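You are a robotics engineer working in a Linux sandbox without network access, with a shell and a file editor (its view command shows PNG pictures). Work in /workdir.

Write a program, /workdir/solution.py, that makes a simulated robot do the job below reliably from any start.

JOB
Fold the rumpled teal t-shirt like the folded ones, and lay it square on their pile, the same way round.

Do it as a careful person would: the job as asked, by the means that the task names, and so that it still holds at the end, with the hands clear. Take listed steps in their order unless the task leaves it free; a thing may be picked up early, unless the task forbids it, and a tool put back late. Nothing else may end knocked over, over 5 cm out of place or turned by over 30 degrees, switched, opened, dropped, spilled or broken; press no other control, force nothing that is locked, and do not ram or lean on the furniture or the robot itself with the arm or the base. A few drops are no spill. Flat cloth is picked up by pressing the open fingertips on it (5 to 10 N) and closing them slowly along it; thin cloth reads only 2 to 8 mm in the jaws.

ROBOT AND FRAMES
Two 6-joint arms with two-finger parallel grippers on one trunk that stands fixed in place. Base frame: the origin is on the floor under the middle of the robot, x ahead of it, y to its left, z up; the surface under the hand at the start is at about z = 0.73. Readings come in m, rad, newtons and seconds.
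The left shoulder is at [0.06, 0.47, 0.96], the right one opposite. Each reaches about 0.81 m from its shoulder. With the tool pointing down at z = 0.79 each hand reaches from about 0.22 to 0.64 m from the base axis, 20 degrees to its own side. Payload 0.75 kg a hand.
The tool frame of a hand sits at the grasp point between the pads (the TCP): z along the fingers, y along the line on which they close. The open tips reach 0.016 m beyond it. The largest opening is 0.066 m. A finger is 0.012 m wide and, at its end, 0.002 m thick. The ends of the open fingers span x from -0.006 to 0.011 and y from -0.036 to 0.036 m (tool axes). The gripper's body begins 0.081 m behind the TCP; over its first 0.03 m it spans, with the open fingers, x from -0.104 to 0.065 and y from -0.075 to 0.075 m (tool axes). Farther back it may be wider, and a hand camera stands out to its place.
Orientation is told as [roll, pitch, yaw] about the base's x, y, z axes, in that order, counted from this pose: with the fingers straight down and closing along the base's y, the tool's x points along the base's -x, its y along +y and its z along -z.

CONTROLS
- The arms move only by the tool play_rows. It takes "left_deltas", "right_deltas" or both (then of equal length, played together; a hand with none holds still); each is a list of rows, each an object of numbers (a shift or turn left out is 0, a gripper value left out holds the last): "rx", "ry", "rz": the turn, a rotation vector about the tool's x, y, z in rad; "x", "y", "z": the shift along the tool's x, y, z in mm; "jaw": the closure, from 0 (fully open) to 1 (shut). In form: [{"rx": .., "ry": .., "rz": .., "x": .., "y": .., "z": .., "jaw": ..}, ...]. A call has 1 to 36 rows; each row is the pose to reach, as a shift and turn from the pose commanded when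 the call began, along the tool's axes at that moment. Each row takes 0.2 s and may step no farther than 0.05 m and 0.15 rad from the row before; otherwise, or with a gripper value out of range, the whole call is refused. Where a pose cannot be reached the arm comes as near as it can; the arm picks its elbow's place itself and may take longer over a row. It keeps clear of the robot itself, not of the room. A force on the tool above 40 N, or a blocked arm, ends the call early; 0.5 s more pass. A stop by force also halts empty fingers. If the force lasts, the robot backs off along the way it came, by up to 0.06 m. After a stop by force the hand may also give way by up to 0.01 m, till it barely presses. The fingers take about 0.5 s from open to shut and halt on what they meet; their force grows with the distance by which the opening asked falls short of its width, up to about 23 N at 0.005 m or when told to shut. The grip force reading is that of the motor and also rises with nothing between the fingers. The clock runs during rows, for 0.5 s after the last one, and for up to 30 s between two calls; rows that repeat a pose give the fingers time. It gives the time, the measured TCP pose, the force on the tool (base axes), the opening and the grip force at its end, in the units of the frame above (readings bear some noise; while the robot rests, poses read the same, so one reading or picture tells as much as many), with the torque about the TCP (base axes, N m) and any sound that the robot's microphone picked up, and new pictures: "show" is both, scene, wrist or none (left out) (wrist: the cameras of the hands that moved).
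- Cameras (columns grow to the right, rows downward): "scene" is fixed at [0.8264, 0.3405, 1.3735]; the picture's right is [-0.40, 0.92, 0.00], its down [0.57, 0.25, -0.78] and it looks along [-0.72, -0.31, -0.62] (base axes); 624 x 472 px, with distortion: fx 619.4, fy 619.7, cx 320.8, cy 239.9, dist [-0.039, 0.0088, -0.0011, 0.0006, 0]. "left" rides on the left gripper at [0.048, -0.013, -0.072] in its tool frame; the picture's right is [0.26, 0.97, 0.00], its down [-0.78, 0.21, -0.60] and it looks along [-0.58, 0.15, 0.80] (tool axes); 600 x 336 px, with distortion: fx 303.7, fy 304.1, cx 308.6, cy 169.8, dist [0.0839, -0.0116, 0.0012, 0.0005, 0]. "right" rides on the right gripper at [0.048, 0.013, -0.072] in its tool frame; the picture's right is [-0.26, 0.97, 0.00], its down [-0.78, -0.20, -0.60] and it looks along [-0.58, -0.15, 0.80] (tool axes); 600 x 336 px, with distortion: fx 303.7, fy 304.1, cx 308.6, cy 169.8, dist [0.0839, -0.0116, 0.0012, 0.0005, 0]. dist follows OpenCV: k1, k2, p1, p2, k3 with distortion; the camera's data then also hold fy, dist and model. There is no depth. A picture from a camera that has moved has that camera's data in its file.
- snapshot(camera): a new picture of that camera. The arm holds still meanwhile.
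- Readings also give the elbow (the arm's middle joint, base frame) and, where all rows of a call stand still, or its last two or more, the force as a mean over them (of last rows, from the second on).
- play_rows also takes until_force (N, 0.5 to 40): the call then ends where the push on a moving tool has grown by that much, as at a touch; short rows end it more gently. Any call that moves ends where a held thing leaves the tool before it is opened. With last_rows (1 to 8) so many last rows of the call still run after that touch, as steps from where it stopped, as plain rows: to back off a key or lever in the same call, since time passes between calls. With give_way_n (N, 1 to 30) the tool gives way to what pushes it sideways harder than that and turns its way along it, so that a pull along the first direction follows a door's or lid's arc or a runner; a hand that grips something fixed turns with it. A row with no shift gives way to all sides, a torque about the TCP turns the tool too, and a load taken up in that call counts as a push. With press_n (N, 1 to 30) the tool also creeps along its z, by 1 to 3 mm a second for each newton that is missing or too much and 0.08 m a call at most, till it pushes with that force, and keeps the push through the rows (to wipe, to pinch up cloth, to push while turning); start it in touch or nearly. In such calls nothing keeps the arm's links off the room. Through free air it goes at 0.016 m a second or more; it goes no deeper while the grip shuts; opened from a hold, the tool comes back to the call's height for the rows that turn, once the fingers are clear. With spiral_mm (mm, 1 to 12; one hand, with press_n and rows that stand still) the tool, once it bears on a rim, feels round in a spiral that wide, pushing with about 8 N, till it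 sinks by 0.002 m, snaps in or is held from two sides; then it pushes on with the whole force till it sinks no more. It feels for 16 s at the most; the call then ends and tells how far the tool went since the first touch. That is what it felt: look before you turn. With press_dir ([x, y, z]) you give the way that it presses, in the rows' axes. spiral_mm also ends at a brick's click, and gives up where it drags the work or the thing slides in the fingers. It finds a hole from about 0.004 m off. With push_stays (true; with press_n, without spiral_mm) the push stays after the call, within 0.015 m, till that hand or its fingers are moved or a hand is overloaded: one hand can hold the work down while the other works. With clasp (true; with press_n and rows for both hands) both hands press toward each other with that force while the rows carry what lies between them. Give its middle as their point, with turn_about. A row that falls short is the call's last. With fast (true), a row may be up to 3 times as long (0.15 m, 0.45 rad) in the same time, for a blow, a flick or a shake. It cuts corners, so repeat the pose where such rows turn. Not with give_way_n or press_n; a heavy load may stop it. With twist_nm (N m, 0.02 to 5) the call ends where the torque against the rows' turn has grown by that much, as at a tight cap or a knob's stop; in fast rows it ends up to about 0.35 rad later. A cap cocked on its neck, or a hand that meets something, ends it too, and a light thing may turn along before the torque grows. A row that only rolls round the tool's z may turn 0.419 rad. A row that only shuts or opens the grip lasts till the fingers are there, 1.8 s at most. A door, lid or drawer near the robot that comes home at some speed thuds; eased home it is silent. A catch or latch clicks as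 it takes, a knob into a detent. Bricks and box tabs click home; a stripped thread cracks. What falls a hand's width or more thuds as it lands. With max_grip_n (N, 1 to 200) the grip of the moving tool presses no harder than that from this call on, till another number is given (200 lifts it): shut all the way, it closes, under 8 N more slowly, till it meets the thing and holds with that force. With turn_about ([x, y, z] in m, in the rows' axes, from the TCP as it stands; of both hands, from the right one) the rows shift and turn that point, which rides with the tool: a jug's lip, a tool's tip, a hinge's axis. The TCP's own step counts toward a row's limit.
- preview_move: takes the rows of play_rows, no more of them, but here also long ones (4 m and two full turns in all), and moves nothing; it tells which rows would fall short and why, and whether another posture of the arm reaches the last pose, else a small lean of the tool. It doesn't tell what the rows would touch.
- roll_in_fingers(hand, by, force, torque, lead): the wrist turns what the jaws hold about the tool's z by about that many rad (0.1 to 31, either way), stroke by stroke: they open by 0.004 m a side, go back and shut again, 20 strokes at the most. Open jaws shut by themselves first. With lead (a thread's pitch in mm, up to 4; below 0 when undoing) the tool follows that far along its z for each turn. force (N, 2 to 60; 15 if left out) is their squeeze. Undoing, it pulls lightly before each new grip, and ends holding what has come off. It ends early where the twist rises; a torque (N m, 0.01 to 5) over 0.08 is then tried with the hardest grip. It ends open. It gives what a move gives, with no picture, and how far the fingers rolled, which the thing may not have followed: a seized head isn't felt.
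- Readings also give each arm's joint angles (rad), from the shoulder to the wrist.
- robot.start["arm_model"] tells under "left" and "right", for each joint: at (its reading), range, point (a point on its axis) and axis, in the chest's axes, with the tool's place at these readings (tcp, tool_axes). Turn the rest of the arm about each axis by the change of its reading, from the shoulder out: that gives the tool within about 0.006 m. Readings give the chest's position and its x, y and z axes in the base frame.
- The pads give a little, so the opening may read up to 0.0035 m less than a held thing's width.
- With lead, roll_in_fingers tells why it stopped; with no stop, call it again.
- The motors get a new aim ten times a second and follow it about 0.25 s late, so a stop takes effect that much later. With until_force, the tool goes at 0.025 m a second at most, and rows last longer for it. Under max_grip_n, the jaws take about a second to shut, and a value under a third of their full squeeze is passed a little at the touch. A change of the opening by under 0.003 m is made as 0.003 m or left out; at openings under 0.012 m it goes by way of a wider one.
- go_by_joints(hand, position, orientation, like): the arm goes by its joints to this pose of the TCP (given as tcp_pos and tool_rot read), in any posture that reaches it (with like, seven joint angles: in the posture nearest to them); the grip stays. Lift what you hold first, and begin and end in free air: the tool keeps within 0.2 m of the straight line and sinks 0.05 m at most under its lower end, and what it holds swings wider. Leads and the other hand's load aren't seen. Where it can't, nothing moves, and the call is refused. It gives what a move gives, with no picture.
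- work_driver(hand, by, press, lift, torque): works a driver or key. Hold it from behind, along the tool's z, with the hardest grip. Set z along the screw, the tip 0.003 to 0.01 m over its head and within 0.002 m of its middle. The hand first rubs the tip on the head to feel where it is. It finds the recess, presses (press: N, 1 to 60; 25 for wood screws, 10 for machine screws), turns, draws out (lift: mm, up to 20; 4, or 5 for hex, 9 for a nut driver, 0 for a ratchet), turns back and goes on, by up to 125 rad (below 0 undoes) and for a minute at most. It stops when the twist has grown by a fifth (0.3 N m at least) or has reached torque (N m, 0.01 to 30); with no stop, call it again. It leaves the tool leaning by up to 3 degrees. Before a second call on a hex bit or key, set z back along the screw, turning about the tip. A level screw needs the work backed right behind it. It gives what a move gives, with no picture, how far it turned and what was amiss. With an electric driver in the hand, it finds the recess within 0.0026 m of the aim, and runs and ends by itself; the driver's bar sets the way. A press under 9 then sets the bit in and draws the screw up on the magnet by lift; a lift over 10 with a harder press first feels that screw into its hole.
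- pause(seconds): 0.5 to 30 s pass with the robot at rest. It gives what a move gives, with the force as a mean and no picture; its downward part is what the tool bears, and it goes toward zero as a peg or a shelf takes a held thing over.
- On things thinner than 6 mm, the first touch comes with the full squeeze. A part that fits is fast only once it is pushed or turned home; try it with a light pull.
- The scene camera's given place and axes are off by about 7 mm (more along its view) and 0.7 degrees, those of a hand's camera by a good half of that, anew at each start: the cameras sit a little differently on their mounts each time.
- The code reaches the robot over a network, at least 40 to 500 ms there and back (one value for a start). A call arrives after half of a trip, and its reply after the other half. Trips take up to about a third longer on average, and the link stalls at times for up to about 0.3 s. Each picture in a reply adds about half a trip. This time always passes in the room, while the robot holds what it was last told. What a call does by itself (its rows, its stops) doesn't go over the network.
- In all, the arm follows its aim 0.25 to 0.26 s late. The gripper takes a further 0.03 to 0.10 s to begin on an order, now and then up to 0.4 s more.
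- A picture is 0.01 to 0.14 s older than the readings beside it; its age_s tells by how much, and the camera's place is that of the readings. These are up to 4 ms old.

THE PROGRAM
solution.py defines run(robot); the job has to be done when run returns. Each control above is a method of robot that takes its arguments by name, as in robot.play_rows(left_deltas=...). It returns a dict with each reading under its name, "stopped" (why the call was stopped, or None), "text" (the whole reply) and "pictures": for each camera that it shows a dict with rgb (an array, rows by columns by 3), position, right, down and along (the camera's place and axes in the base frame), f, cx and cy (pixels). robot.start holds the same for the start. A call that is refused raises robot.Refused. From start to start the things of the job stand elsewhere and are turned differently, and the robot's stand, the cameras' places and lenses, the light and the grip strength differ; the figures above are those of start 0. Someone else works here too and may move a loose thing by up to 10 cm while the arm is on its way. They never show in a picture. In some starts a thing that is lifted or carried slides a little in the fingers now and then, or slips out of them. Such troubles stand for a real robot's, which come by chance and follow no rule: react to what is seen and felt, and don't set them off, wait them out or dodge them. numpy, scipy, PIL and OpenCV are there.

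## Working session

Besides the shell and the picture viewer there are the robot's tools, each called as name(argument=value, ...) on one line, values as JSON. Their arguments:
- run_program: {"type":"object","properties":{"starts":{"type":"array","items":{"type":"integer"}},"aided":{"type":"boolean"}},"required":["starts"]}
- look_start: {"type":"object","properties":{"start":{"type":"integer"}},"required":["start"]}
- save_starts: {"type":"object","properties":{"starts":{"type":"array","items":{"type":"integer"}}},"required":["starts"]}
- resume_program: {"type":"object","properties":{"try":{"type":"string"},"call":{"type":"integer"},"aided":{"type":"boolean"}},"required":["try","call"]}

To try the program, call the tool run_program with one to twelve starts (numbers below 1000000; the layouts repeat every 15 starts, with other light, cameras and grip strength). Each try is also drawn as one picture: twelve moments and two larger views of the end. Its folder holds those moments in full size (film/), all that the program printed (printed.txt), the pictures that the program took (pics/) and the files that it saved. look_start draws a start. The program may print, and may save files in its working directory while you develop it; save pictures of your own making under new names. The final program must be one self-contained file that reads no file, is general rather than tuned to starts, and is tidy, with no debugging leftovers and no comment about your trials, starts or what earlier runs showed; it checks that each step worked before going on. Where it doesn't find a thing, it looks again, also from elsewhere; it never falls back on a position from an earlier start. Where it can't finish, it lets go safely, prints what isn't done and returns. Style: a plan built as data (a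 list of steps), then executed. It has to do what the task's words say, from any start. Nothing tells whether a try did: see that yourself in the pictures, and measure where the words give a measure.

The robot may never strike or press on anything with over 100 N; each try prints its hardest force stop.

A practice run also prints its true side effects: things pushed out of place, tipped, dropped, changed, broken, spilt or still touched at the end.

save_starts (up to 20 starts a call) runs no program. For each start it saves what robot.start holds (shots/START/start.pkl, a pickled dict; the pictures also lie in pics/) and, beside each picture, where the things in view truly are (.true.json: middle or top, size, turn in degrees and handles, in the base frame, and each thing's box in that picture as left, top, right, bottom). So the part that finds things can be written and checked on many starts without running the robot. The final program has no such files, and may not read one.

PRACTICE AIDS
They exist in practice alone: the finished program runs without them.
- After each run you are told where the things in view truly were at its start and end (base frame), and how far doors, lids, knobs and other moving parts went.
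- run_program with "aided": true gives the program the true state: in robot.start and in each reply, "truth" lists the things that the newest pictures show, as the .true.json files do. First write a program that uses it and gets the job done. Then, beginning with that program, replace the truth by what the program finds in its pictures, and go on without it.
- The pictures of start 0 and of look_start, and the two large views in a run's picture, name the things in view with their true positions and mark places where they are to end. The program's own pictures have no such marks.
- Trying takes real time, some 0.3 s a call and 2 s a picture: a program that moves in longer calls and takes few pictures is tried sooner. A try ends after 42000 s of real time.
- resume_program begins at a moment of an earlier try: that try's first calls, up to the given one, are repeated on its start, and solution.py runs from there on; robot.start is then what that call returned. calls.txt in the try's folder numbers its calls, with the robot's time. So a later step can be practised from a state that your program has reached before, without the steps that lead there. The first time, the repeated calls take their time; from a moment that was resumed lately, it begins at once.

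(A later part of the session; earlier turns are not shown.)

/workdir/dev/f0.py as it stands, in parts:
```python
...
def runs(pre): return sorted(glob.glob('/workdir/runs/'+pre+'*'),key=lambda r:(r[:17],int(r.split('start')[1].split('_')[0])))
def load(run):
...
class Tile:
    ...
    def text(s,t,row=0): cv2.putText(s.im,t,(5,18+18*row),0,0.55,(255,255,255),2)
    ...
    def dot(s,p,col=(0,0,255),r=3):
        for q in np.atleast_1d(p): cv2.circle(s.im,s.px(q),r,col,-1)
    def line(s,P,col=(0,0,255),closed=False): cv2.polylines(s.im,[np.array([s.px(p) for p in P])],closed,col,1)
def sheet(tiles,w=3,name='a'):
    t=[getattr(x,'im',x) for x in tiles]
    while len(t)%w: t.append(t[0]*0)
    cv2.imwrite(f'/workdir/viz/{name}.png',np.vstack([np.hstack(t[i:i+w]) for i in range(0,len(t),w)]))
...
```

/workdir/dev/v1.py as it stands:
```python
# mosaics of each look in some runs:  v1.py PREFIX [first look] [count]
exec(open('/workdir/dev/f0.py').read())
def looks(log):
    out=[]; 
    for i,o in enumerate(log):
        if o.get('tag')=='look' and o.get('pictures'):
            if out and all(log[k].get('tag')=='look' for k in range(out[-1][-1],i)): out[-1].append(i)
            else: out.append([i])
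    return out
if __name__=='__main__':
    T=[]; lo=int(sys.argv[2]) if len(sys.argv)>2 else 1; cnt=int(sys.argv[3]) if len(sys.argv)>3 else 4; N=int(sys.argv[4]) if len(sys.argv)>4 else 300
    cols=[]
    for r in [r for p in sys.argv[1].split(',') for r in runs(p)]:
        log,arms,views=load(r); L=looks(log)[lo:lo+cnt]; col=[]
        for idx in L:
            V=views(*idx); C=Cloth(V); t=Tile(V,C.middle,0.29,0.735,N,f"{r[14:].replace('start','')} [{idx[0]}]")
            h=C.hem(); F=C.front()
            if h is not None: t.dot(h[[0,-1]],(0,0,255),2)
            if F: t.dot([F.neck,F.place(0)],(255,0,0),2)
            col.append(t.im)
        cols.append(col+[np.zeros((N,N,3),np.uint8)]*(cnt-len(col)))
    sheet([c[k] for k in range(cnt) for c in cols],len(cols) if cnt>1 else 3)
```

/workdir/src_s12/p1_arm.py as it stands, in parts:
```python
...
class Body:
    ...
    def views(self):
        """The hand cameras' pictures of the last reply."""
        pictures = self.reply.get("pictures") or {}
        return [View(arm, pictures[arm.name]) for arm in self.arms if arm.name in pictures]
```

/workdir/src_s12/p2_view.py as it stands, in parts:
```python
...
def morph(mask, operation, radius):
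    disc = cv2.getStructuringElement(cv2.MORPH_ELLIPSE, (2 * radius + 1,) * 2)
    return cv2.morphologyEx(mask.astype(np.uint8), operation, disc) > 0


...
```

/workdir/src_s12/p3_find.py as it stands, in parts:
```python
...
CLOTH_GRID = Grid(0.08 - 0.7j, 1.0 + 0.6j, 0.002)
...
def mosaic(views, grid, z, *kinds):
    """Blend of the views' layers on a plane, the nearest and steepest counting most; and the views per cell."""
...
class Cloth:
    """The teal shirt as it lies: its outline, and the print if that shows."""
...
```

run_program(starts=[199,1088,1005,1003,1094,1028,1084,1029,1024,1079,1096,1080], aided=true)

```text
start 199: the program ran to its end; ended at 836 s after 219 calls; force stops 1, the hardest at 40 N; side effects: none; picture: runs/047_start199/film.png
truly, at the start (base frame, m): small teal t-shirt middle [0.448, -0.013, 0.762], its own corners (two of the hem, then the upper outer ends) [[0.386, -0.063, 0.731], [0.441, -0.014, 0.731], [0.546, -0.064, 0.731], [0.359, 0.017, 0.731]], the middle of its top edge [0.529, 0.017, 0.735], 21% lying open
truly, at the end (base frame, m): small teal t-shirt middle [0.79, -0.356, 0.792], its own corners (two of the hem, then the upper outer ends) [[0.824, -0.298, 0.787], [0.87, -0.315, 0.781], [0.795, -0.332, 0.783], [0.787, -0.317, 0.787]], the middle of its top edge [0.884, -0.288, 0.781], 30% lying open
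truly, parts that move: coffee mill drawer slides from 0 (shut) to 70 (open) mm: -0 at the start, -0 to -0 on the way, -0 at the end; pepper mill crank turns from 0 (shut) to 360 (open) degrees: 0 at the start, 0 to 0 on the way, 0 at the end
FAULT None shake_out lay_flat halve draw_pile stack tuck pat return_pile Done: the sh

start 1088: the program ran to its end; ended at 605 s after 159 calls; force stops 0; side effects: none; picture: runs/047_start1088/film.png
truly, at the start (base frame, m): small teal t-shirt middle [0.351, 0.192, 0.762], its own corners (two of the hem, then the upper outer ends) [[0.275, 0.168, 0.731], [0.343, 0.194, 0.731], [0.423, 0.108, 0.731], [0.279, 0.253, 0.731]], the middle of its top edge [0.437, 0.19, 0.735], 21% lying open; folded orange t-shirt middle [0.37, -0.31, 0.769], turned -89.0 degrees; folded yellow t-shirt middle [0.38, -0.306, 0.748], turned -91.0 degrees; linen board middle [0.375, -0.305, 0.734], turned -90.0 degrees
truly, at the end (base frame, m): small teal t-shirt middle [0.366, -0.314, 0.793], its own corners (two of the hem, then the upper outer ends) [[0.438, -0.277, 0.785], [0.447, -0.33, 0.781], [0.379, -0.283, 0.785], [0.405, -0.289, 0.781]], the middle of its top edge [0.482, -0.305, 0.781], 30% lying open; folded orange t-shirt middle [0.375, -0.314, 0.769], turned -86.0 degrees
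truly, parts that move: coffee mill drawer slides from 0 (shut) to 70 (open) mm: -0 at the start, -0 to -0 on the way, -0 at the end
FAULT turn shake_out turn_out lay_flat halve draw_pile stack tuck pat return_pile Done: the sh

start 1005: the program ran to its end; ended at 754 s after 211 calls; force stops 0; side effects: none; picture: runs/047_start1005/film.png
truly, at the start (base frame, m): small teal t-shirt middle [0.417, 0.136, 0.762], its own corners (two of the hem, then the upper outer ends) [[0.346, 0.1, 0.731], [0.409, 0.137, 0.731], [0.502, 0.066, 0.731], [0.335, 0.184, 0.731]], the middle of its top edge [0.503, 0.15, 0.735], 20% lying open
truly, at the end (base frame, m): small teal t-shirt middle [0.792, -0.25, 0.793], its own corners (two of the hem, then the upper outer ends) [[0.738, -0.174, 0.781], [0.909, -0.255, 0.773], [0.805, -0.252, 0.79], [0.791, -0.165, 0.781]], the middle of its top edge [0.883, -0.17, 0.778], 31% lying open
truly, parts that move: coffee mill drawer slides from 0 (shut) to 70 (open) mm: -0 at the start, -0 to -0 on the way, -0 at the end
FAULT turn shake_out turn_out shake_out turn_out lay_flat halve draw_pile stack tuck pat return_pile Done: the sh

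start 1003: the program ran to its end; ended at 611 s after 170 calls; force stops 0; side effects: none; picture: runs/047_start1003/film.png
truly, at the start (base frame, m): small teal t-shirt middle [0.343, 0.196, 0.762], its own corners (two of the hem, then the upper outer ends) [[0.263, 0.198, 0.731], [0.336, 0.2, 0.731], [0.384, 0.094, 0.731], [0.294, 0.277, 0.731]], the middle of its top edge [0.425, 0.167, 0.735], 21% lying open; folded orange t-shirt middle [0.379, -0.308, 0.769], turned -90.0 degrees; folded yellow t-shirt middle [0.389, -0.305, 0.748], turned -92.0 degrees; linen board middle [0.384, -0.303, 0.734], turned -91.0 degrees
truly, at the end (base frame, m): small teal t-shirt middle [0.374, -0.307, 0.793], its own corners (two of the hem, then the upper outer ends) [[0.44, -0.289, 0.793], [0.453, -0.349, 0.783], [0.394, -0.301, 0.786], [0.425, -0.287, 0.781]], the middle of its top edge [0.498, -0.302, 0.781], 32% lying open; folded orange t-shirt middle [0.387, -0.307, 0.769], turned -91.0 degrees
truly, parts that move: coffee mill drawer slides from 0 (shut) to 70 (open) mm: -0 at the start, -0 to -0 on the way, -0 at the end
FAULT turn shake_out turn_out lay_flat halve draw_pile stack tuck pat return_pile Done: the sh

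start 1094: the program ran to its end; ended at 1125 s after 315 calls; force stops 5, the hardest at 52 N; side effects: none; picture: runs/047_start1094/film.png
truly, at the start (base frame, m): small teal t-shirt middle [0.448, -0.113, 0.762], its own corners (two of the hem, then the upper outer ends) [[0.377, -0.147, 0.731], [0.441, -0.113, 0.731], [0.531, -0.186, 0.731], [0.368, -0.063, 0.731]], the middle of its top edge [0.534, -0.102, 0.735], 21% lying open; folded orange t-shirt middle [0.423, -0.559, 0.769], turned -90.0 degrees
truly, at the end (base frame, m): small teal t-shirt middle [0.515, -0.375, 0.746], its own corners (two of the hem, then the upper outer ends) [[0.603, -0.357, 0.738], [0.621, -0.385, 0.75], [0.608, -0.382, 0.758], [0.563, -0.466, 0.737]], the middle of its top edge [0.537, -0.237, 0.732], 25% lying open
truly, parts that move: pepper mill crank turns from 0 (shut) to 360 (open) degrees: 0 at the start, 0 to 0 on the way, 0 at the end; coffee mill drawer slides from 0 (shut) to 70 (open) mm: -0 at the start, -0 to -0 on the way, -0 at the end; coffee mill crank turns from 0 (shut) to 360 (open) degrees: -0 at the start, -0 to -0 on the way, -0 at the end
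FAULT string shake_out turn_out lay_flat lay_flat halve draw_pile stack tuck pat stack setback: the fetch fetch TIME

start 1028: the program ran to its end; ended at 827 s after 229 calls; force stops 1, the hardest at 40 N; side effects: none; picture: runs/047_start1028/film.png
truly, at the start (base frame, m): small teal t-shirt middle [0.351, 0.192, 0.762], its own corners (two of the hem, then the upper outer ends) [[0.275, 0.168, 0.731], [0.343, 0.194, 0.731], [0.423, 0.108, 0.731], [0.279, 0.253, 0.731]], the middle of its top edge [0.437, 0.19, 0.735], 21% lying open; folded orange t-shirt middle [0.37, -0.31, 0.769], turned -89.0 degrees; folded yellow t-shirt middle [0.38, -0.306, 0.748], turned -91.0 degrees; linen board middle [0.375, -0.305, 0.734], turned -90.0 degrees
truly, at the end (base frame, m): small teal t-shirt middle [0.361, -0.292, 0.791], its own corners (two of the hem, then the upper outer ends) [[0.468, -0.261, 0.789], [0.47, -0.342, 0.78], [0.395, -0.265, 0.78], [0.364, -0.267, 0.785]], the middle of its top edge [0.464, -0.301, 0.786], 29% lying open; folded orange t-shirt middle [0.36, -0.295, 0.769], turned -93.0 degrees
truly, parts that move: coffee mill drawer slides from 0 (shut) to 70 (open) mm: -0 at the start, -0 to -0 on the way, -0 at the end
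FAULT string shake_out turn_out lay_flat lay_flat halve draw_pile stack tuck pat return_pile Done: the sh

start 1084: the program ran to its end; ended at 821 s after 227 calls; force stops 0; side effects: none; picture: runs/047_start1084/film.png
truly, at the start (base frame, m): small teal t-shirt middle [0.448, -0.013, 0.762], its own corners (two of the hem, then the upper outer ends) [[0.386, -0.063, 0.731], [0.441, -0.014, 0.731], [0.546, -0.064, 0.731], [0.359, 0.017, 0.731]], the middle of its top edge [0.529, 0.017, 0.735], 21% lying open
truly, at the end (base frame, m): small teal t-shirt middle [0.465, 0.001, 0.735], its own corners (two of the hem, then the upper outer ends) [[0.697, -0.15, 0.737], [0.684, 0.167, 0.739], [0.323, 0.138, 0.751], [0.376, -0.154, 0.731]], the middle of its top edge [0.265, 0.0, 0.732], 90% lying open
truly, parts that move: coffee mill drawer slides from 0 (shut) to 70 (open) mm: -0 at the start, -0 to -0 on the way, -0 at the end; pepper mill crank turns from 0 (shut) to 360 (open) degrees: 0 at the start, 0 to 0 on the way, 0 at the end
FAULT string shake_out turn_out shake_out turn_out shake_out string_out shake_out turn_out lay_flat lay_flat TIME

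start 1029: the program ran to its end; ended at 802 s after 227 calls; force stops 0; side effects: none; picture: runs/047_start1029/film.png
truly, at the start (base frame, m): small teal t-shirt middle [0.415, 0.014, 0.762], its own corners (two of the hem, then the upper outer ends) [[0.336, 0.024, 0.731], [0.409, 0.018, 0.731], [0.445, -0.093, 0.731], [0.375, 0.1, 0.731]], the middle of its top edge [0.493, -0.024, 0.735], 21% lying open; folded orange t-shirt middle [0.374, -0.509, 0.769], turned -94.0 degrees; folded yellow t-shirt middle [0.384, -0.51, 0.748], turned -96.0 degrees; linen board middle [0.38, -0.505, 0.734], turned -95.0 degrees
truly, at the end (base frame, m): small teal t-shirt middle [0.383, -0.513, 0.794], its own corners (two of the hem, then the upper outer ends) [[0.4, -0.435, 0.781], [0.46, -0.537, 0.791], [0.385, -0.514, 0.798], [0.444, -0.474, 0.781]], the middle of its top edge [0.5, -0.506, 0.781], 29% lying open
truly, parts that move: coffee mill drawer slides from 0 (shut) to 70 (open) mm: -0 at the start, -0 to -0 on the way, -0 at the end
FAULT lay_fl shake_out lay_flat setback: the string_out shake_out turn_out shake_out lay_flat halve draw_pile stack tuck pat return_pile TIME

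start 1024: the program ran to its end; ended at 1053 s after 331 calls; force stops 0; side effects: none; picture: runs/047_start1024/film.png
truly, at the start (base frame, m): small teal t-shirt middle [0.448, -0.013, 0.762], its own corners (two of the hem, then the upper outer ends) [[0.386, -0.063, 0.731], [0.441, -0.014, 0.731], [0.546, -0.064, 0.731], [0.359, 0.017, 0.731]], the middle of its top edge [0.529, 0.017, 0.735], 21% lying open
truly, at the end (base frame, m): small teal t-shirt middle [0.502, -0.005, 0.735], its own corners (two of the hem, then the upper outer ends) [[0.306, 0.166, 0.751], [0.265, -0.133, 0.737], [0.56, -0.226, 0.734], [0.599, 0.194, 0.731]], the middle of its top edge [0.7, -0.028, 0.732], 91% lying open; pepper mill crank middle [0.548, 0.562, 1.044], turned to 0.0 degrees (shut 0.0, open 360.0); pepper mill middle [0.523, 0.537, 0.96], turned 45.0 degrees
truly, parts that move: coffee mill drawer slides from 0 (shut) to 70 (open) mm: -0 at the start, -0 to -0 on the way, -0 at the end; coffee mill crank turns from 0 (shut) to 360 (open) degrees: -0 at the start, -0 to -0 on the way, -0 at the end; pepper mill crank turns from 0 (shut) to 360 (open) degrees: 0 at the start, 0 to 0 on the way, 0 at the end
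FAULT shake_ shake_out setback: the fetch shake_out string_out setback: the string_out setback: the string_out setback: the string_out setback: the string_out setback: the string_out setback: the fetch shake_out string_out shake_out turn_out setback: the fetch shake_out turn_out lay_flat TIME

start 1079: the program ran to its end; ended at 1335 s after 370 calls; force stops 1, the hardest at 49 N; side effects: none; picture: runs/047_start1079/film.png
truly, at the start (base frame, m): small teal t-shirt middle [0.448, -0.113, 0.762], its own corners (two of the hem, then the upper outer ends) [[0.377, -0.147, 0.731], [0.441, -0.113, 0.731], [0.531, -0.186, 0.731], [0.368, -0.063, 0.731]], the middle of its top edge [0.534, -0.102, 0.735], 21% lying open; folded orange t-shirt middle [0.423, -0.559, 0.769], turned -90.0 degrees; folded yellow t-shirt middle [0.433, -0.557, 0.748], turned -93.0 degrees
truly, at the end (base frame, m): small teal t-shirt middle [0.491, -0.056, 0.735], its own corners (two of the hem, then the upper outer ends) [[0.283, 0.108, 0.743], [0.274, -0.184, 0.744], [0.568, -0.265, 0.738], [0.574, 0.147, 0.731]], the middle of its top edge [0.688, -0.062, 0.734], 88% lying open
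truly, parts that move: pepper mill crank turns from 0 (shut) to 360 (open) degrees: 0 at the start, 0 to 0 on the way, 0 at the end; coffee mill drawer slides from 0 (shut) to 70 (open) mm: -0 at the start, -0 to -0 on the way, -0 at the end
FAULT stack shake_out lay_flat halve draw_pile stack setback: the fetch shake_out string_out setback: the string_out setback: the string_out setback: the string_out setback: the string_out setback: the string_out setback: the fetch shake_out setback: the shake_out setback: the string_out setback: the string_out setback: the string_out setback: the string_out setback: the string_out setback: the string_out setback: the fetch shake_out setback: the shake_out setback: the string_out setback: the string_out setback: the string_out setback: the string_out shake_out turn_out lay_flat Not done: la

start 1096: the program ran to its end; ended at 717 s after 194 calls; force stops 0; side effects: none; picture: runs/047_start1096/film.png
truly, at the start (base frame, m): small teal t-shirt middle [0.434, 0.141, 0.762], its own corners (two of the hem, then the upper outer ends) [[0.355, 0.149, 0.731], [0.428, 0.145, 0.731], [0.468, 0.036, 0.731], [0.392, 0.226, 0.731]], the middle of its top edge [0.514, 0.105, 0.735], 21% lying open; folded orange t-shirt middle [0.421, -0.361, 0.769], turned -91.0 degrees; folded yellow t-shirt middle [0.431, -0.36, 0.748], turned -94.0 degrees; linen board middle [0.426, -0.357, 0.734], turned -92.0 degrees
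truly, at the end (base frame, m): small teal t-shirt middle [0.504, 0.039, 0.739], its own corners (two of the hem, then the upper outer ends) [[0.611, -0.156, 0.732], [0.433, -0.139, 0.732], [0.276, 0.066, 0.739], [0.696, 0.156, 0.743]], the middle of its top edge [0.46, 0.167, 0.742], 71% lying open
truly, parts that move: coffee mill drawer slides from 0 (shut) to 70 (open) mm: -0 at the start, -0 to -0 on the way, -0 at the end; coffee mill crank turns from 0 (shut) to 360 (open) degrees: -0 at the start, -0 to -0 on the way, -0 at the end
FAULT halve shake_out lay_flat halve setback: the string_out shake_out turn_out lay_flat halve draw_pile stack setback: sto fetch setback: a h shake_out lay_flat TIME

start 1080: the program ran to its end; ended at 868 s after 224 calls; force stops 0; side effects: none; picture: runs/047_start1080/film.png
truly, at the start (base frame, m): small teal t-shirt middle [0.417, 0.136, 0.762], its own corners (two of the hem, then the upper outer ends) [[0.346, 0.1, 0.731], [0.409, 0.137, 0.731], [0.502, 0.066, 0.731], [0.335, 0.184, 0.731]], the middle of its top edge [0.503, 0.15, 0.735], 20% lying open
truly, at the end (base frame, m): small teal t-shirt middle [0.415, 0.21, 0.741], its own corners (two of the hem, then the upper outer ends) [[0.611, 0.332, 0.732], [0.567, 0.039, 0.741], [0.281, 0.029, 0.738], [0.393, 0.264, 0.742]], the middle of its top edge [0.418, 0.205, 0.736], 57% lying open
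truly, parts that move: coffee mill crank turns from 0 (shut) to 360 (open) degrees: -0 at the start, -0 to -0 on the way, -0 at the end; coffee mill drawer slides from 0 (shut) to 70 (open) mm: -0 at the start, -0 to -0 on the way, -0 at the end
FAULT tuck shake_out lay_flat halve draw_pile stack tuck setback: the tuck setback: the stack setback: the fetch fetch fetch fetch shake_out TIME
```

```bash
cd /workdir; for s in 1079 1024; do echo "=== $s"; cut -c1-130 runs/047_start$s/notes.txt | grep -v "^    pile\|slide" | head -150 | paste -sd' ' | sed 's/  */ /g' | fold -w 4000; done
```

```text
=== 1079
FAULT stack [21] 4min A 0.028 shake_out cost 0.3+0.3 [0.45-0.13j 0.31-0.1j ] [146. 98.] grip [0.0042, 0.0045] span 0.44 held [0.0036, 0.0039] [32] 15min A 0.091 hem lay_flat cost 1.1+0.1 [0.53-0.05j 0.29-0.04j] [97. 90.] grip [0.0028, 0.0025] held [0.0025, 0.0025] [41] 20min A 0.144 hem flat L 0.440 hw 0.157 0.166 bow 0.001 emb -0.001 over -0.001 halve cost 1.0+13.4 [0.47-0.04j 0.43+0.16j] [90. 2.] grip [0.0031, 0.0042] held [0.0028, 0.0034] [51] 28min A 0.075 hem half L 0.232 hw 0.159 0.171 bow 0.002 emb -0.004 over 0.000 draw_pile [106] 32min A 0.075 half L 0.233 hw 0.160 0.172 bow 0.001 emb -0.004 over -0.001 stack cost 1.2+0.7 [0.37+0.08j 0.34-0.29j] [ 91. 130.] grip [0.0059, 0.0062] DROP right held [0.0053, 0.0] setback: the shirt slipped out [125] 45min A 0.020 fetch [179] 48min A 0.020 part shake_out cost 6.1+0.4 [0.4 +0.12j 0.31-0.1j ] [153. 98.] grip [0.0039, 0.0048] span 0.279 held [0.0039, 0.0045] [190] 63min A 0.049 string_out cost 0.1+0.2 [0.38-0.26j 0.61-0.38j] [90. 42.] grip [0.0395] setback: the shirt has been moved held [0.0395] [196] 63min A 0.048 string_out cost 0.1+0.2 [0.38-0.26j 0.61-0.38j] [90. 42.] grip [0.0392] setback: the shirt has been moved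 held [0.0392] [202] 64min A 0.048 string_out cost 0.1+0.2 [0.39-0.26j 0.61-0.38j] [90. 42.] grip [0.0389] setback: the shirt has been moved held [0.0389] [208] 64min A 0.048 string_out cost 0.1+0.2 [0.38-0.26j 0.61-0.38j] [90. 42.] grip [0.0412] setback: the shirt has been moved held [0.0412] [214] 65min A 0.049 string_out cost 0.1+0.2 [0.39-0.26j 0.61-0.38j] [90. 42.] grip [0.0409] setback: the shirt has been moved held [0.0409] [220] 65min A 0.049 string_out cost 0.1+0.2 [0.38-0.26j 0.61-0.38j] [90. 42.] grip [0.0395] setback: the shirt has been moved held [0.0395] [226] 65min A 0.048 fetch cost 0.0+0.4 [0.38-0.25j 0.41-0.32j] [-67. -67.] grip [0.0039] held [0.0039] [235] 72min A 0.052 shake_out cost 0.3+0.1 [0.37-0.14j 0.31-0.1j ] [100. 98.] grip [0.0406, 0.0389] setback: the shirt has been moved held [0.0406, 0.0389] [241] 73min A 0.052 shake_out cost 0.3+0.1 [0.39-0.13j 0.31-0.1j ] [95. 98.] grip [0.0406, 0.0409] setback: the shirt has been moved held [0.0406, 0.0409] [247] 73min A 0.052 string_out cost 0.1+0.2 [0.4 -0.32j 0.61-0.38j] [90. 42.] grip [0.0403] setback: the shirt has been moved held [0.0403] [253] 73min A 0.052 string_out cost 0.1+0.2 [0.4 -0.32j 0.61-0.38j] [90. 42.] grip [0.0403] setback: the shirt has been moved held [0.0403] [259] 74min A 0.052 string_out cost 0.1+0.2 [0.41-0.32j 0.61-0.38j] [90. 42.] grip [0.0403] setback: the shirt has been moved held [0.0403] [265] 74min A 0.052 string_out cost 0.1+0.2 [0.41-0.32j 0.61-0.38j] [90. 42.] grip [0.0403] setback: the shirt has been moved held [0.0403] [271] 75min A 0.052 string_out cost 0.1+0.2 [0.41-0.32j 0.61-0.38j] [90. 42.] grip [0.0403] setback: the shirt has been moved held [0.0403] [277] 75min A 0.052 string_out cost 0.1+0.2 [0.41-0.32j 0.61-0.38j] [90. 42.] grip [0.0403] setback: the shirt has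 been moved held [0.0403] [283] 75min A 0.052 fetch cost 0.0+0.1 [0.34+0.03j 0.34+0.06j] [103. 103.] grip [0.0048] held [0.0048] [292] 79min A 0.047 shake_out cost 0.3+0.1 [0.36-0.1j 0.31-0.1j] [101. 98.] grip [0.0417, 0.0392] setback: the shirt has been moved held [0.0417, 0.0392] [298] 79min A 0.047 shake_out cost 0.3+0.1 [0.36-0.1j 0.31-0.1j] [100. 98.] grip [0.0409, 0.0389] setback: the shirt has been moved held [0.0409, 0.0389] [304] 80min A 0.047 string_out cost 0.1+0.2 [0.4 -0.28j 0.61-0.38j] [90. 42.] grip [0.0398] setback: the shirt has been moved held [0.0398] [310] 80min A 0.047 string_out cost 0.1+0.2 [0.39-0.28j 0.61-0.38j] [90. 42.] grip [0.0409]
=== 1024
FAULT shake_out [21] 4min A 0.027 shake_out cost 1.4+8.3 [0.45-0.02j 0.31+0.j ] [161. 90.] grip [0.0063, 0.0036] DROP left held [0.0, 0.0034] setback: the shirt slipped out [33] 17min A 0.035 fetch cost 0.4+20.0 [0.63-0.16j 0.22+0.04j] [155. 155.] grip [0.005] held [0.0048] [43] 22min A 0.041 shake_out cost 2.8+8.1 [0.33-0.02j 0.31+0.j ] [146. 90.] grip [0.0036, 0.0048] span 0.44 held [0.0036, 0.0038] [64] 32min A 0.051 string_out cost 0.1+0.4 [0.32-0.2j 0.55-0.36j] [90. 34.] grip [0.0399] setback: the shirt has been moved held [0.0399] [82] 33min A 0.051 string_out cost 0.1+0.4 [0.32-0.2j 0.55-0.36j] [90. 34.] grip [0.0418] setback: the shirt has been moved held [0.0418] [100] 34min A 0.051 string_out cost 0.1+0.4 [0.32-0.2j 0.55-0.36j] [90. 34.] grip [0.0395] setback: the shirt has been moved held [0.0395] [118] 36min A 0.051 string_out cost 0.1+0.4 [0.32-0.2j 0.55-0.36j] [90. 34.] grip [0.0395] setback: the shirt has been moved held [0.0395] [136] 37min A 0.051 string_out cost 0.1+0.4 [0.32-0.2j 0.55-0.36j] [90. 34.] grip [0.0409] setback: the shirt has been moved held [0.0409] [154] 39min A 0.051 string_out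 cost 0.1+0.4 [0.32-0.2j 0.55-0.36j] [90. 34.] grip [0.0399] setback: the shirt has been moved held [0.0399] [172] 40min A 0.051 fetch cost 0.0+0.2 [0.32+0.19j 0.36+0.18j] [-17. -17.] grip [0.0067] held [0.005] [183] 44min A 0.047 shake_out cost 0.1+7.9 [0.33+0.02j 0.33-0.02j] [83. 90.] grip [0.0034, 0.004] span 0.44 held [0.0032, 0.0036] [204] 55min A 0.048 string_out cost 0.6+0.7 [0.33+0.2j 0.45+0.3j] [ 90. 162.] grip [0.0034] held [0.0029] [225] 64min A 0.049 cost 2.7+0.4 [0.22-0.09j 0.55-0.36j] [90. 34.] grip [0.0032] held [0.0027] [236] 71min A 0.057 shake_out cost 0.2+7.8 [0.49-0.15j 0.31+0.j ] [106. 90.] grip [0.0036, 0.0063] span 0.5 held [0.0032, 0.0059] [247] 77min A 0.084 turn_out cost 0.6+7.8 [0.46-0.11j 0.31+0.j ] [68. 90.] grip [0.0038, 0.0027] span 0.444 held [0.0034, 0.0004] setback: the shirt slipped out [268] 85min A 0.038 part fetch cost 0.0+1.9 [0.35+0.22j 0.29-0.11j] [-100. -100.] grip [0.0063] held [0.0048] [279] 90min A 0.052 shake_out cost 0.4+7.9 [0.38+0.1j 0.31+0.j ] [60. 90.] grip [0.0046, 0.0061] span 0.5 held [0.0042, 0.0023] [300] 99min A 0.096 turn_out cost 0.7+7.9 [0.45-0.06j 0.31+0.j ] [56. 90.] grip [0.0046, 0.0048] span 0.44 held [0.0042, 0.0044] [321] 106min A 0.104 hem lay_flat cost 32.3+0.2 [0.59+0.02j 0.31+0.02j] [85. 82.] grip [0.0025, 0.0027] held [0.0021, 0.0027] [331] 111min A 0.136 hem flat L 0.437 hw 0.168 0.155 bow 0.002 emb 0.005 over -0.003 TIME {'centre': [0.502, -0.005, 0.735], 'corners': [[0.265, -0.133, 0.737], [0.62, -0.179, 0.731], [0.609, 0.191, 0.738], [0.299, 0.172
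```

```bash
cd /workdir; for s in 1094 1096 1080; do echo "=== $s"; sed -n '/^stack/,$p' runs/047_start$s/notes.txt | cut -c1-260 | grep -v "^    pile"; done
```

```text
=== 1094
stack
    cost 14.9+1.4 [0.49+0.03j 0.46-0.26j] [81. 73.]
    grip [0.0059, 0.008]
    held [0.0056, 0.0042]
  [213] 75min A 0.050 pkg 0.283x0.206 out 0.017 off (0.013+0.029j) -0.10
      T ctr 3-16j top 0.813 neck 113-56j C -103-104j 101-136j 109+91j -53+136j b[0.359, -0.216]-12 o[0.366, -0.226]-15 loose 1.0 print 11-43j 16+66j -11-28j 10-8j 37+85j fault 73
tuck
    cost 0.8+0.0 [0.32-0.21j 0.29-0.21j] [75. 74.]
    grip [0.0063, 0.0032]
    held [0.0059, 0.0032]
  [223] 84min A 0.035 pkg 0.173x0.218 out 0.005 off (0.007+0.003j) -0.04
      T ctr -7+42j top 0.817 neck 104+33j C -114-18j 88-65j 103+117j -92+138j b[0.394, -0.219]-11 o[0.402, -0.229]-13 loose 1.0 print 3+12j 6-9j -2+6j 7+16j 15+0j fault -6
pat
  [234] 87min A 0.035 pkg 0.173x0.219 out 0.008 off (-0+0.042j) -0.09
      T ctr -8+42j top 0.81 neck 104+33j C -118-18j 86-65j 103+116j -92+139j b[0.394, -0.219]-11 o[0.402, -0.229]-13 loose 1.0 print -3+48j 3+24j -12+40j -3+59j 12+43j fault 33
stack
    cost 109.9+1.2 [0.42-0.25j 0.49-0.25j] [67. 75.]
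    grip [0.0301, 0.0661]
  setback: the hands cannot do that from here
  [237] 87min A 0.036 pkg 0.173x0.221 out 0.005 off (0.001+0.044j) -0.14
      T ctr -8+42j top 0.81 neck 104+33j C -118-18j 86-65j 103+116j -92+139j b[0.394, -0.219]-11 o[0.402, -0.229]-13 loose 1.0 print -4+49j 9+19j -15+37j -7+68j 17+50j fault 42
fetch
    cost 0.0+2.6 [0.4 -0.23j 0.31+0.11j] [104. 104.]
    grip [0.0046]
    held [0.0038]
  [251] 94min A 0.036
fetch
    [255] slide Pr2 sh2 (0.137+0.059j) (-0.161-0.088j) -> (0.418-0.369j) 79
    [263] slide Pr1 sh2 (0.138-0.051j) (-0.126-0.032j) -> (0.38-0.46j) 65
    [271] slide Pr1 sh2 (0.1+0.118j) (-0-0.183j) -> (0.452-0.545j) 36
    [280] slide Dr3 sh3 (-0.033+0.091j) (0.163+0.056j) -> (0.393-0.352j) 48
    [288] slide Pr1 sh3 (0.1+0.118j) -0.183j -> (0.455-0.429j) 21
    [297] slide Pr1 sh3 (0.068+0.118j) (-0.018-0.147j) -> (0.431-0.56j) 0
    [305] slide Dr1 sh3 (0.1+0.091j) 0.032j -> (0.419-0.552j) -9
  [315] 117min A 0.034
TIME
{'centre': [0.515, -0.375, 0.746], 'corners': [[0.425, -0.441, 0.744], [0.563, -0.466, 0.737], [0.578, -0.274, 0.732], [0.49, -0.224, 0.732]], 'top_z': 0.785, 'neck': [0.537, -0.237, 0.732]} b[0.423, -0.554]-98 o[0.425, -0.568]-96
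=== 1096
stack
    cost 3.9+0.4 [0.38+0.09j 0.37-0.27j] [116. 138.]
    grip [0.0074, 0.0042]
    held [0.0, 0.0042]
  setback: stopped in row 15 (left hand): the held thing left the tool; the commanded pose is now the measured one
  [149] 88min A 0.029
fetch
    [153] slide Pl2 sh0 (-0.099+0.118j) (-0.016-0.129j) -> (0.411-0.259j) -20
    [163] slide Pr1 sh0 (-0.103+0.118j) (0.032-0.126j) -> (0.435-0.35j) 0
    [171] slide Dr1 sh0 (-0.1+0.091j) (0.009+0.066j) -> (0.438-0.305j) 3
  setback: a hand fell short
  [174] 96min A 0.031
shake_out
    cost 0.3+0.2 [0.38-0.15j 0.29+0.06j] [120.  90.]
    grip [0.0029, 0.0045]
    span 0.318
    held [0.0019, 0.0035]
  [185] 106min A 0.059 hem
lay_flat
    cost 37.4+2.2 [0.36+0.04j 0.67+0.j  ] [158.  82.]
    grip [0.0026, 0.0022]
    held [0.0022, 0.0022]
  [194] 112min A 0.104
TIME
{'centre': [0.504, 0.039, 0.739], 'corners': [[0.389, -0.105, 0.741], [0.656, -0.164, 0.732], [0.699, 0.151, 0.748], [0.384, 0.186, 0.736]], 'top_z': 0.771, 'neck': [0.46, 0.167, 0.742]} b[0.451, -0.343]-78 o[0.45, -0.351]-77
=== 1080
stack
    cost 5.6+0.4 [0.42+0.14j 0.64-0.08j] [ 12. 118.]
    grip [0.0053, 0.0062]
    held [0.0041, 0.0048]
  [124] 55min A 0.046 pkg 0.249x0.203 out 0.021 off (0.015+0.013j) -0.03
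      T ctr 8-19j top 0.812 neck 117-59j C -93-129j 136-103j 57+147j -81+110j b[0.549, -0.13]31 o[0.557, -0.129]29 loose 1.0 print 27-55j 4+40j -2-20j 26-15j 32+46j fault 40
tuck
    cost 0.6+0.0 [0.51-0.14j 0.49-0.17j] [120. 120.]
    grip [0.006, 0.0044]
  DROP left
    held [0.0, 0.0039]
  setback: the shirt slipped out
  [136] 72min A 0.027 pkg 0.161x0.212 out 0.010 off -0.019j -0.07
      T ctr -17-40j top 0.835 neck 86-36j C -105-119j 102-116j 32+43j -92+71j b[0.549, -0.13]31 o[0.557, -0.129]29 loose 1.0 print 9-62j -4-41j -15-13j 5+2j 16-26j fault 15
tuck
    cost 75.5+0.0 [0.54-0.18j 0.5 -0.2j ] [120. 120.]
    grip [0.0299, 0.066]
  setback: the hands cannot do that from here
  [139] 72min A 0.027 pkg 0.161x0.209 out 0.012 off (-0.001-0.021j) -0.07
      T ctr -17-40j top 0.835 neck 86-36j C -105-119j 102-116j 32+43j -92+71j b[0.549, -0.13]31 o[0.557, -0.129]29 loose 1.0 print 10-61j -7-42j -18-15j 5-0j 16-28j fault 16
stack
    cost 1135.1+55.2 [0.65-0.14j 0.66-0.13j] [118. 118.]
    grip [0.0299, 0.066]
  setback: the hands cannot do that from here
  [142] 72min A 0.027 pkg 0.160x0.209 out 0.012 off (-0-0.022j) -0.09
      T ctr -17-40j top 0.835 neck 86-36j C -105-119j 102-116j 32+43j -92+71j b[0.549, -0.13]31 o[0.557, -0.129]29 loose 1.0 print 11-60j -4-45j -18-16j 4+2j 18-27j fault 19
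fetch
    cost 0.2+2.5 [0.55-0.13j 0.24+0.08j] [146. 146.]
    grip [0.0037]
    held [0.0035]
  [156] 83min A 0.044
fetch
    [160] slide Pr2 sh0 (0.138+0.029j) (-0.177-0.045j) -> (0.649-0.245j) 122
    [168] slide Pr2 sh0 (0.1+0.118j) -0.148j -> (0.743-0.249j) 94
    [176] slide Dr1 sh0 (-0.1+0.091j) (0.047+0.166j) -> (0.632-0.174j) 49
    [184] slide Pr2 sh0 (-0.071+0.117j) (0.061-0.154j) -> (0.765-0.224j) 56
  [195] 96min A 0.043
fetch
    cost 0.0+20.0 [0.38-0.05j 0.36-0.04j] [153. 153.]
    grip [0.0044]
    held [0.0041]
  [204] 102min A 0.043
fetch
    cost 0.0+20.0 [0.36-0.04j 0.31-0.01j] [148. 148.]
    grip [0.0069]
    held [0.0062]
  [213] 108min A 0.044
shake_out
    cost 1.5+5.2 [0.46-0.03j 0.33+0.14j] [176.  82.]
    grip [0.0069, 0.0032]
    span 0.333
    held [0.0053, 0.003]
  [224] 118min A 0.082 hem
TIME
{'centre': [0.415, 0.21, 0.741], 'corners': [[0.269, 0.028, 0.741], [0.567, 0.039, 0.741], [0.615, 0.326, 0.741], [0.358, 0.341, 0.754]], 'top_z': 0.776, 'neck': [0.418, 0.205, 0.736]} b[0.766, -0.243]-38 o[0.766, -0.247]-39
```

```bash
cd /workdir; sed -n '/^halve/,/^stack/p' runs/047_start1094/notes.txt | cut -c1-200; grep -n "stopped" runs/047_start1094/trace.txt | cut -c1-330; awk -F'[][]' '$2>=203 && $2<=223' runs/047_start1094/trace.txt | cut -c1-260
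```

```text
halve
    cost 4.4+18.6 [0.48-0.06j 0.41-0.04j] [96. -6.]
    grip [0.0049, 0.0035]
    held [0.0042, 0.0018]
  [109] 57min A 0.077 hem half L 0.235 hw 0.153 0.168 bow 0.002 emb -0.004 over 0.000
draw_pile
    pile (0.418-0.562j) 0 b[0.428, -0.555]-91 o[0.423, -0.559]-90
    [115] slide Dr1 sh0 (0.1+0.091j) 0.172j -> (0.472-0.431j) 21
    pile (0.478-0.45j) 27 b[0.487, -0.439]-65 o[0.484, -0.446]-64
    [123] slide Dr1 sh0 (0.067+0.091j) 0.155j -> (0.452-0.314j) 39
    pile (0.466-0.333j) 44 b[0.469, -0.318]-46 o[0.47, -0.327]-45
    [131] slide Dr1 sh0 (0.1+0.091j) (-0.153+0.078j) -> (0.381-0.349j) 71
    pile (0.359-0.373j) 63 b[0.359, -0.359]-28 o[0.363, -0.367]-28
    [139] slide Pr1 sh0 (-0.137-0.084j) (0.17+0.067j) -> (0.353-0.217j) 76
    pile (0.374-0.252j) 69 b[0.371, -0.233]-20 o[0.376, -0.246]-21
    [147] slide Pr2 sh0 (0.137+0.049j) (-0.073+0.029j) -> (0.357-0.275j) 78
    pile (0.36-0.297j) 76 b[0.354, -0.281]-12 o[0.362, -0.291]-14
    [155] slide Pr1 sh0 (-0.138-0.056j) (0.093+0.024j) -> (0.348-0.214j) 80
    pile (0.359-0.293j) 76 b[0.354, -0.279]-12 o[0.362, -0.289]-14
    [163] slide Pr1 sh1 (-0.138-0j) (0.061+0j) -> (0.36-0.244j) 77
    pile (0.36-0.293j) 76 b[0.354, -0.278]-12 o[0.362, -0.288]-14
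    [171] slide Pr1 sh2 (0.138+0.053j) (-0.113+0j) -> (0.352-0.363j) 87
    pile (0.367-0.373j) 86 b[0.361, -0.365]0 o[0.369, -0.367]-4
    [179] slide Pr1 sh2 (-0.138-0.003j) (0.177+0.045j) -> (0.348-0.214j) 82
    pile (0.364-0.232j) 74 b[0.359, -0.216]-12 o[0.366, -0.226]-15
  [199] 63min A 0.077 half L 0.235 hw 0.156 0.166 bow 0.002 emb -0.001 over -0.001
stack
87:[66] turn_out n=1 t=242.5 real=1928 l:[0.604 0.171 1.169] e=[  2.879 -20.607 -21.749] F=[-11.6, 7.1, -6.5] w=0.0038 r:[ 0.664 -0.27   1.168] e=[  0.581  22.815 -18.076] F=[-17.1, -9.1, -10.4] w=0.0032 stopped:stopped in row 1 (left hand): the force on the tool changed by as much as was asked; the commanded pose now lies on th
190:[142] draw_pile n=25 t=527.0 real=3573 r:[ 0.379 -0.343  0.746] e=[  1.846 -49.67   -0.368] F=[6.0, 0.7, -1.7] w=0.0 stopped:stopped in row 24 (right hand): the force on the tool passed its limit at 44 N (the readings are from after the stop); the commanded pose is now the measured one stops so far:1, the hardest at 44 N sto
210:[158] draw_pile n=17 t=574.5 real=3623 r:[ 0.383 -0.343  0.745] e=[  2.424 -91.544   3.201] F=[-1.1, -0.1, 1.1] w=0.0 stopped:stopped in row 12 (right hand): the force on the tool passed its limit at 44 N (the readings are from after the stop); the commanded pose is now the measured one stops so far:2, the hardest at 44 N st
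220:[166] draw_pile n=14 t=597.8 real=3647 r:[ 0.329 -0.361  0.745] e=[-13.112 -57.105   0.095] F=[2.3, 0.2, 0.5] w=0.0 stopped:stopped in row 11 (right hand): the force on the tool passed its limit at 52 N (the readings are from after the stop); the commanded pose is now the measured one stops so far:3, the hardest at 52 N stop
240:[182] draw_pile n=25 t=654.8 real=3710 r:[ 0.311 -0.333  0.745] e=[ 10.053 -28.925   2.044] F=[-2.8, -0.2, 1.3] w=0.0 stopped:stopped in row 25 (right hand): the force on the tool passed its limit at 41 N (the readings are from after the stop); the commanded pose is now the measured one stops so far:4, the hardest at 52 N st
368:[275] return_pile n=25 t=987.0 real=6179 r:[ 0.474 -0.405  0.746] e=[-158.905   78.463    2.265] F=[4.2, 2.6, 0.6] w=0.0 stopped:stopped in row 11 (right hand): the force on the tool passed its limit at 52 N (the readings are from after the stop); the commanded pose is now the measured one stops so far:5, the hardest at 52 N
[203] stack n=4 t=718.2 real=3787 l:[0.507 0.116 0.783] e=[ 4.655 -2.382  9.783] F=[-2.9, 2.4, 4.3] w=0.0539 r:[ 0.481 -0.048  0.782] e=[-0.365 -0.876 -2.222] F=[3.1, 3.5, 4.0] w=0.0539 stops so far:4, the hardest at 52 N right left
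[204] stack n=5 t=724.7 real=4081 l:[0.502 0.121 0.74 ] e=[  8.693 -10.084  20.489] F=[-6.4, 2.5, 12.7] w=0.0059 r:[ 0.476 -0.052  0.739] e=[2.743 5.917 7.606] F=[-0.9, -0.5, 12.1] w=0.008 stops so far:4, the hardest at 52 N
[205] stack n=17 t=728.9 real=4252 l:[ 0.215 -0.091  1.091] e=[  1.649  -3.012 -21.93 ] F=[0.6, -2.6, -4.9] w=0.0059 r:[ 0.17  -0.26   1.092] e=[ 3.315  4.954 -4.95 ] F=[7.2, 9.5, 4.3] w=0.0042 stops so far:4, the hardest at 52 N
[206] stack n=12 t=731.9 real=4380 l:[ 0.473 -0.17   0.813] e=[-5.439 -0.435  7.951] F=[-14.3, 15.5, 6.6] w=0.0056 r:[ 0.437 -0.343  0.819] e=[-4.679  4.314 -3.446] F=[-13.8, -1.1, 2.3] w=0.0042 left hand out of reach, approached as far as the arm can:row 12 (
[207] stack n=6 t=733.7 real=4440 l:[ 0.477 -0.173  0.951] e=[  1.674   4.398 -32.167] F=[10.3, -13.0, -4.9] w=0.0304 r:[ 0.451 -0.347  0.959] e=[ -1.656   2.125 -21.746] F=[-2.6, -0.5, -6.6] w=0.0301 stops so far:4, the hardest at 52 N
[208] look n=30 t=740.5 real=4458 l:[0.28 0.29 1.2 ] e=[ 1.922  4.195 -9.342] F=[9.5, -3.2, 5.6] w=0.0304 stops so far:4, the hardest at 52 N
[209] look n=8 t=742.7 real=4460 r:[ 0.394 -0.27   1.214] e=[  4.708   2.54  -16.375] F=[0.4, -1.1, -5.5] w=0.0661 stops so far:4, the hardest at 52 N right
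[210] look n=11 t=745.7 real=4463 r:[ 0.5   -0.428  1.063] e=[-0.983  2.713 -1.154] F=[3.0, -0.4, 5.4] w=0.0661 stops so far:4, the hardest at 52 N right
[211] look n=25 t=751.5 real=4468 r:[ 0.133 -0.205  1.143] e=[ 2.455  6.154 -7.827] F=[4.7, 10.6, 6.5] w=0.0661 stops so far:4, the hardest at 52 N right
[212] look n=31 t=758.7 real=4475 r:[ 0.226 -0.525  1.108] e=[-2.034  0.723 -1.129] F=[4.3, -3.8, 5.8] w=0.0661 stops so far:4, the hardest at 52 N right
[213] look n=36 t=766.6 real=4483 r:[ 0.06  -0.136  1.016] e=[ 1.128  0.245 -5.066] F=[1.5, -14.7, -4.9] w=0.0661 stops so far:4, the hardest at 52 N right
##   [213] 75min A 0.050 pkg 0.283x0.206 out 0.017 off (0.013+0.029j) -0.10
[214] tuck n=22 t=772.7 real=4489 l:[ 0.337 -0.135  0.941] e=[ 2.292  3.437 -1.545] F=[-11.6, 21.5, -3.2] w=0.0423 r:[ 0.296 -0.287  0.94 ] e=[-1.025  1.678 -8.058] F=[8.4, 6.2, 1.6] w=0.0437 stops so far:4, the hardest at 52 N
[215] tuck n=4 t=774.1 real=4492 l:[ 0.337 -0.135  0.836] e=[ 4.967 -0.004  4.252] F=[1.7, -3.8, 3.1] w=0.0423 r:[ 0.296 -0.287  0.835] e=[0.23  2.741 1.852] F=[0.9, 1.6, 5.0] w=0.0437 stops so far:4, the hardest at 52 N right left
[216] tuck n=5 t=780.7 real=4780 l:[ 0.335 -0.13   0.796] e=[ 0.118 -5.867  7.828] F=[1.7, -6.6, 6.2] w=0.0063 r:[ 0.292 -0.29   0.795] e=[-0.171  5.1    1.552] F=[-1.4, 2.9, 6.2] w=0.0032 stops so far:4, the hardest at 52 N
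[217] tuck n=8 t=782.9 real=4860 l:[ 0.405 -0.155  0.948] e=[ -2.551  -0.516 -27.784] F=[11.8, -24.2, -2.0] w=0.0059 r:[ 0.361 -0.316  0.952] e=[ -4.08    0.969 -13.75 ] F=[1.0, 2.6, -6.6] w=0.0032 stops so far:4, the hardest at 52 N
[218] tuck n=7 t=785.0 real=4930 l:[ 0.304 -0.128  0.818] e=[ -0.577   0.512 -16.53 ] F=[5.2, -15.9, -4.0] w=0.0059 r:[ 0.266 -0.29   0.821] e=[-2.743  0.862 -1.219] F=[-6.3, -1.7, 1.1] w=0.0032 stops so far:4, the hardest at 52 N
[219] tuck n=6 t=788.0 real=5019 l:[ 0.289 -0.124  0.958] e=[  1.619   5.363 -31.511] F=[0.1, 0.3, -7.9] w=0.0301 r:[ 0.252 -0.286  0.961] e=[ -3.936  -1.847 -11.384] F=[-0.2, -1.1, -7.1] w=0.0301 stops so far:4, the hardest at 52 N
[220] look n=24 t=793.5 real=5023 l:[0.28 0.29 1.2 ] e=[ 1.064  4.307 -8.394] F=[9.5, -3.1, 6.3] w=0.0301 stops so far:4, the hardest at 52 N
[221] look n=9 t=796.0 real=5025 r:[ 0.287 -0.277  1.177] e=[  3.321   1.581 -11.675] F=[-0.7, 2.2, -7.8] w=0.0658 stops so far:4, the hardest at 52 N right
[222] look n=10 t=798.8 real=5028 r:[ 0.532 -0.393  1.095] e=[-3.808  1.632 -8.133] F=[-15.2, 2.3, -6.9] w=0.0658 stops so far:4, the hardest at 52 N right
[223] look n=16 t=802.8 real=5031 r:[ 0.153 -0.036  1.108] e=[ -1.561   6.638 -18.068] F=[0.8, 11.4, 2.3] w=0.0658 stops so far:4, the hardest at 52 N right
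##   [223] 84min A 0.035 pkg 0.173x0.218 out 0.005 off (0.007+0.003j) -0.04
```

```bash
cd /workdir; cat > dev/o6.py <<'EOF'
# has_moved: the look before and the close pictures. RUN:lookcall
exec(open('/workdir/dev/v1.py').read().split("if __name__")[0])
T=[]
for spec in sys.argv[1].split(','):
    r,i=spec.split(':'); i=int(i); r=runs(r)[0]; log,arms,views=load(r); L={idx[-1]:idx for idx in looks(log)}
    V=views(*L[i]); C=Cloth(V)
    if C.area<0.055: C=Cloth(V,0.75)
    k=next(k for k in range(i+1,len(log)) if log[k].get('pictures')); W=views(k)
    t=Tile(V,C.middle,0.29,C.z,336); t.line(C.outline); u=Tile(W,C.middle,0.29,C.z,336); u.line(C.outline)
    wood,yellow,_=mosaic(W,CLOTH_GRID,C.z,'wood','yellow'); m=morph((wood>0.8)&(yellow<0.2)&(C.depth>0.01)&C.plain,cv2.MORPH_OPEN,3); u.dot(CLOTH_GRID.points[m],(255,0,255),1); u.text(str(m.sum()))
    T.append(np.hstack([t.im,u.im,W[0].rgb[...,::-1]]))
sheet(T,1)
EOF
python dev/o6.py 047_start1079:190,047_start1079:235,047_start1024:64,047_start1079:292
```

```text
(no output)
```

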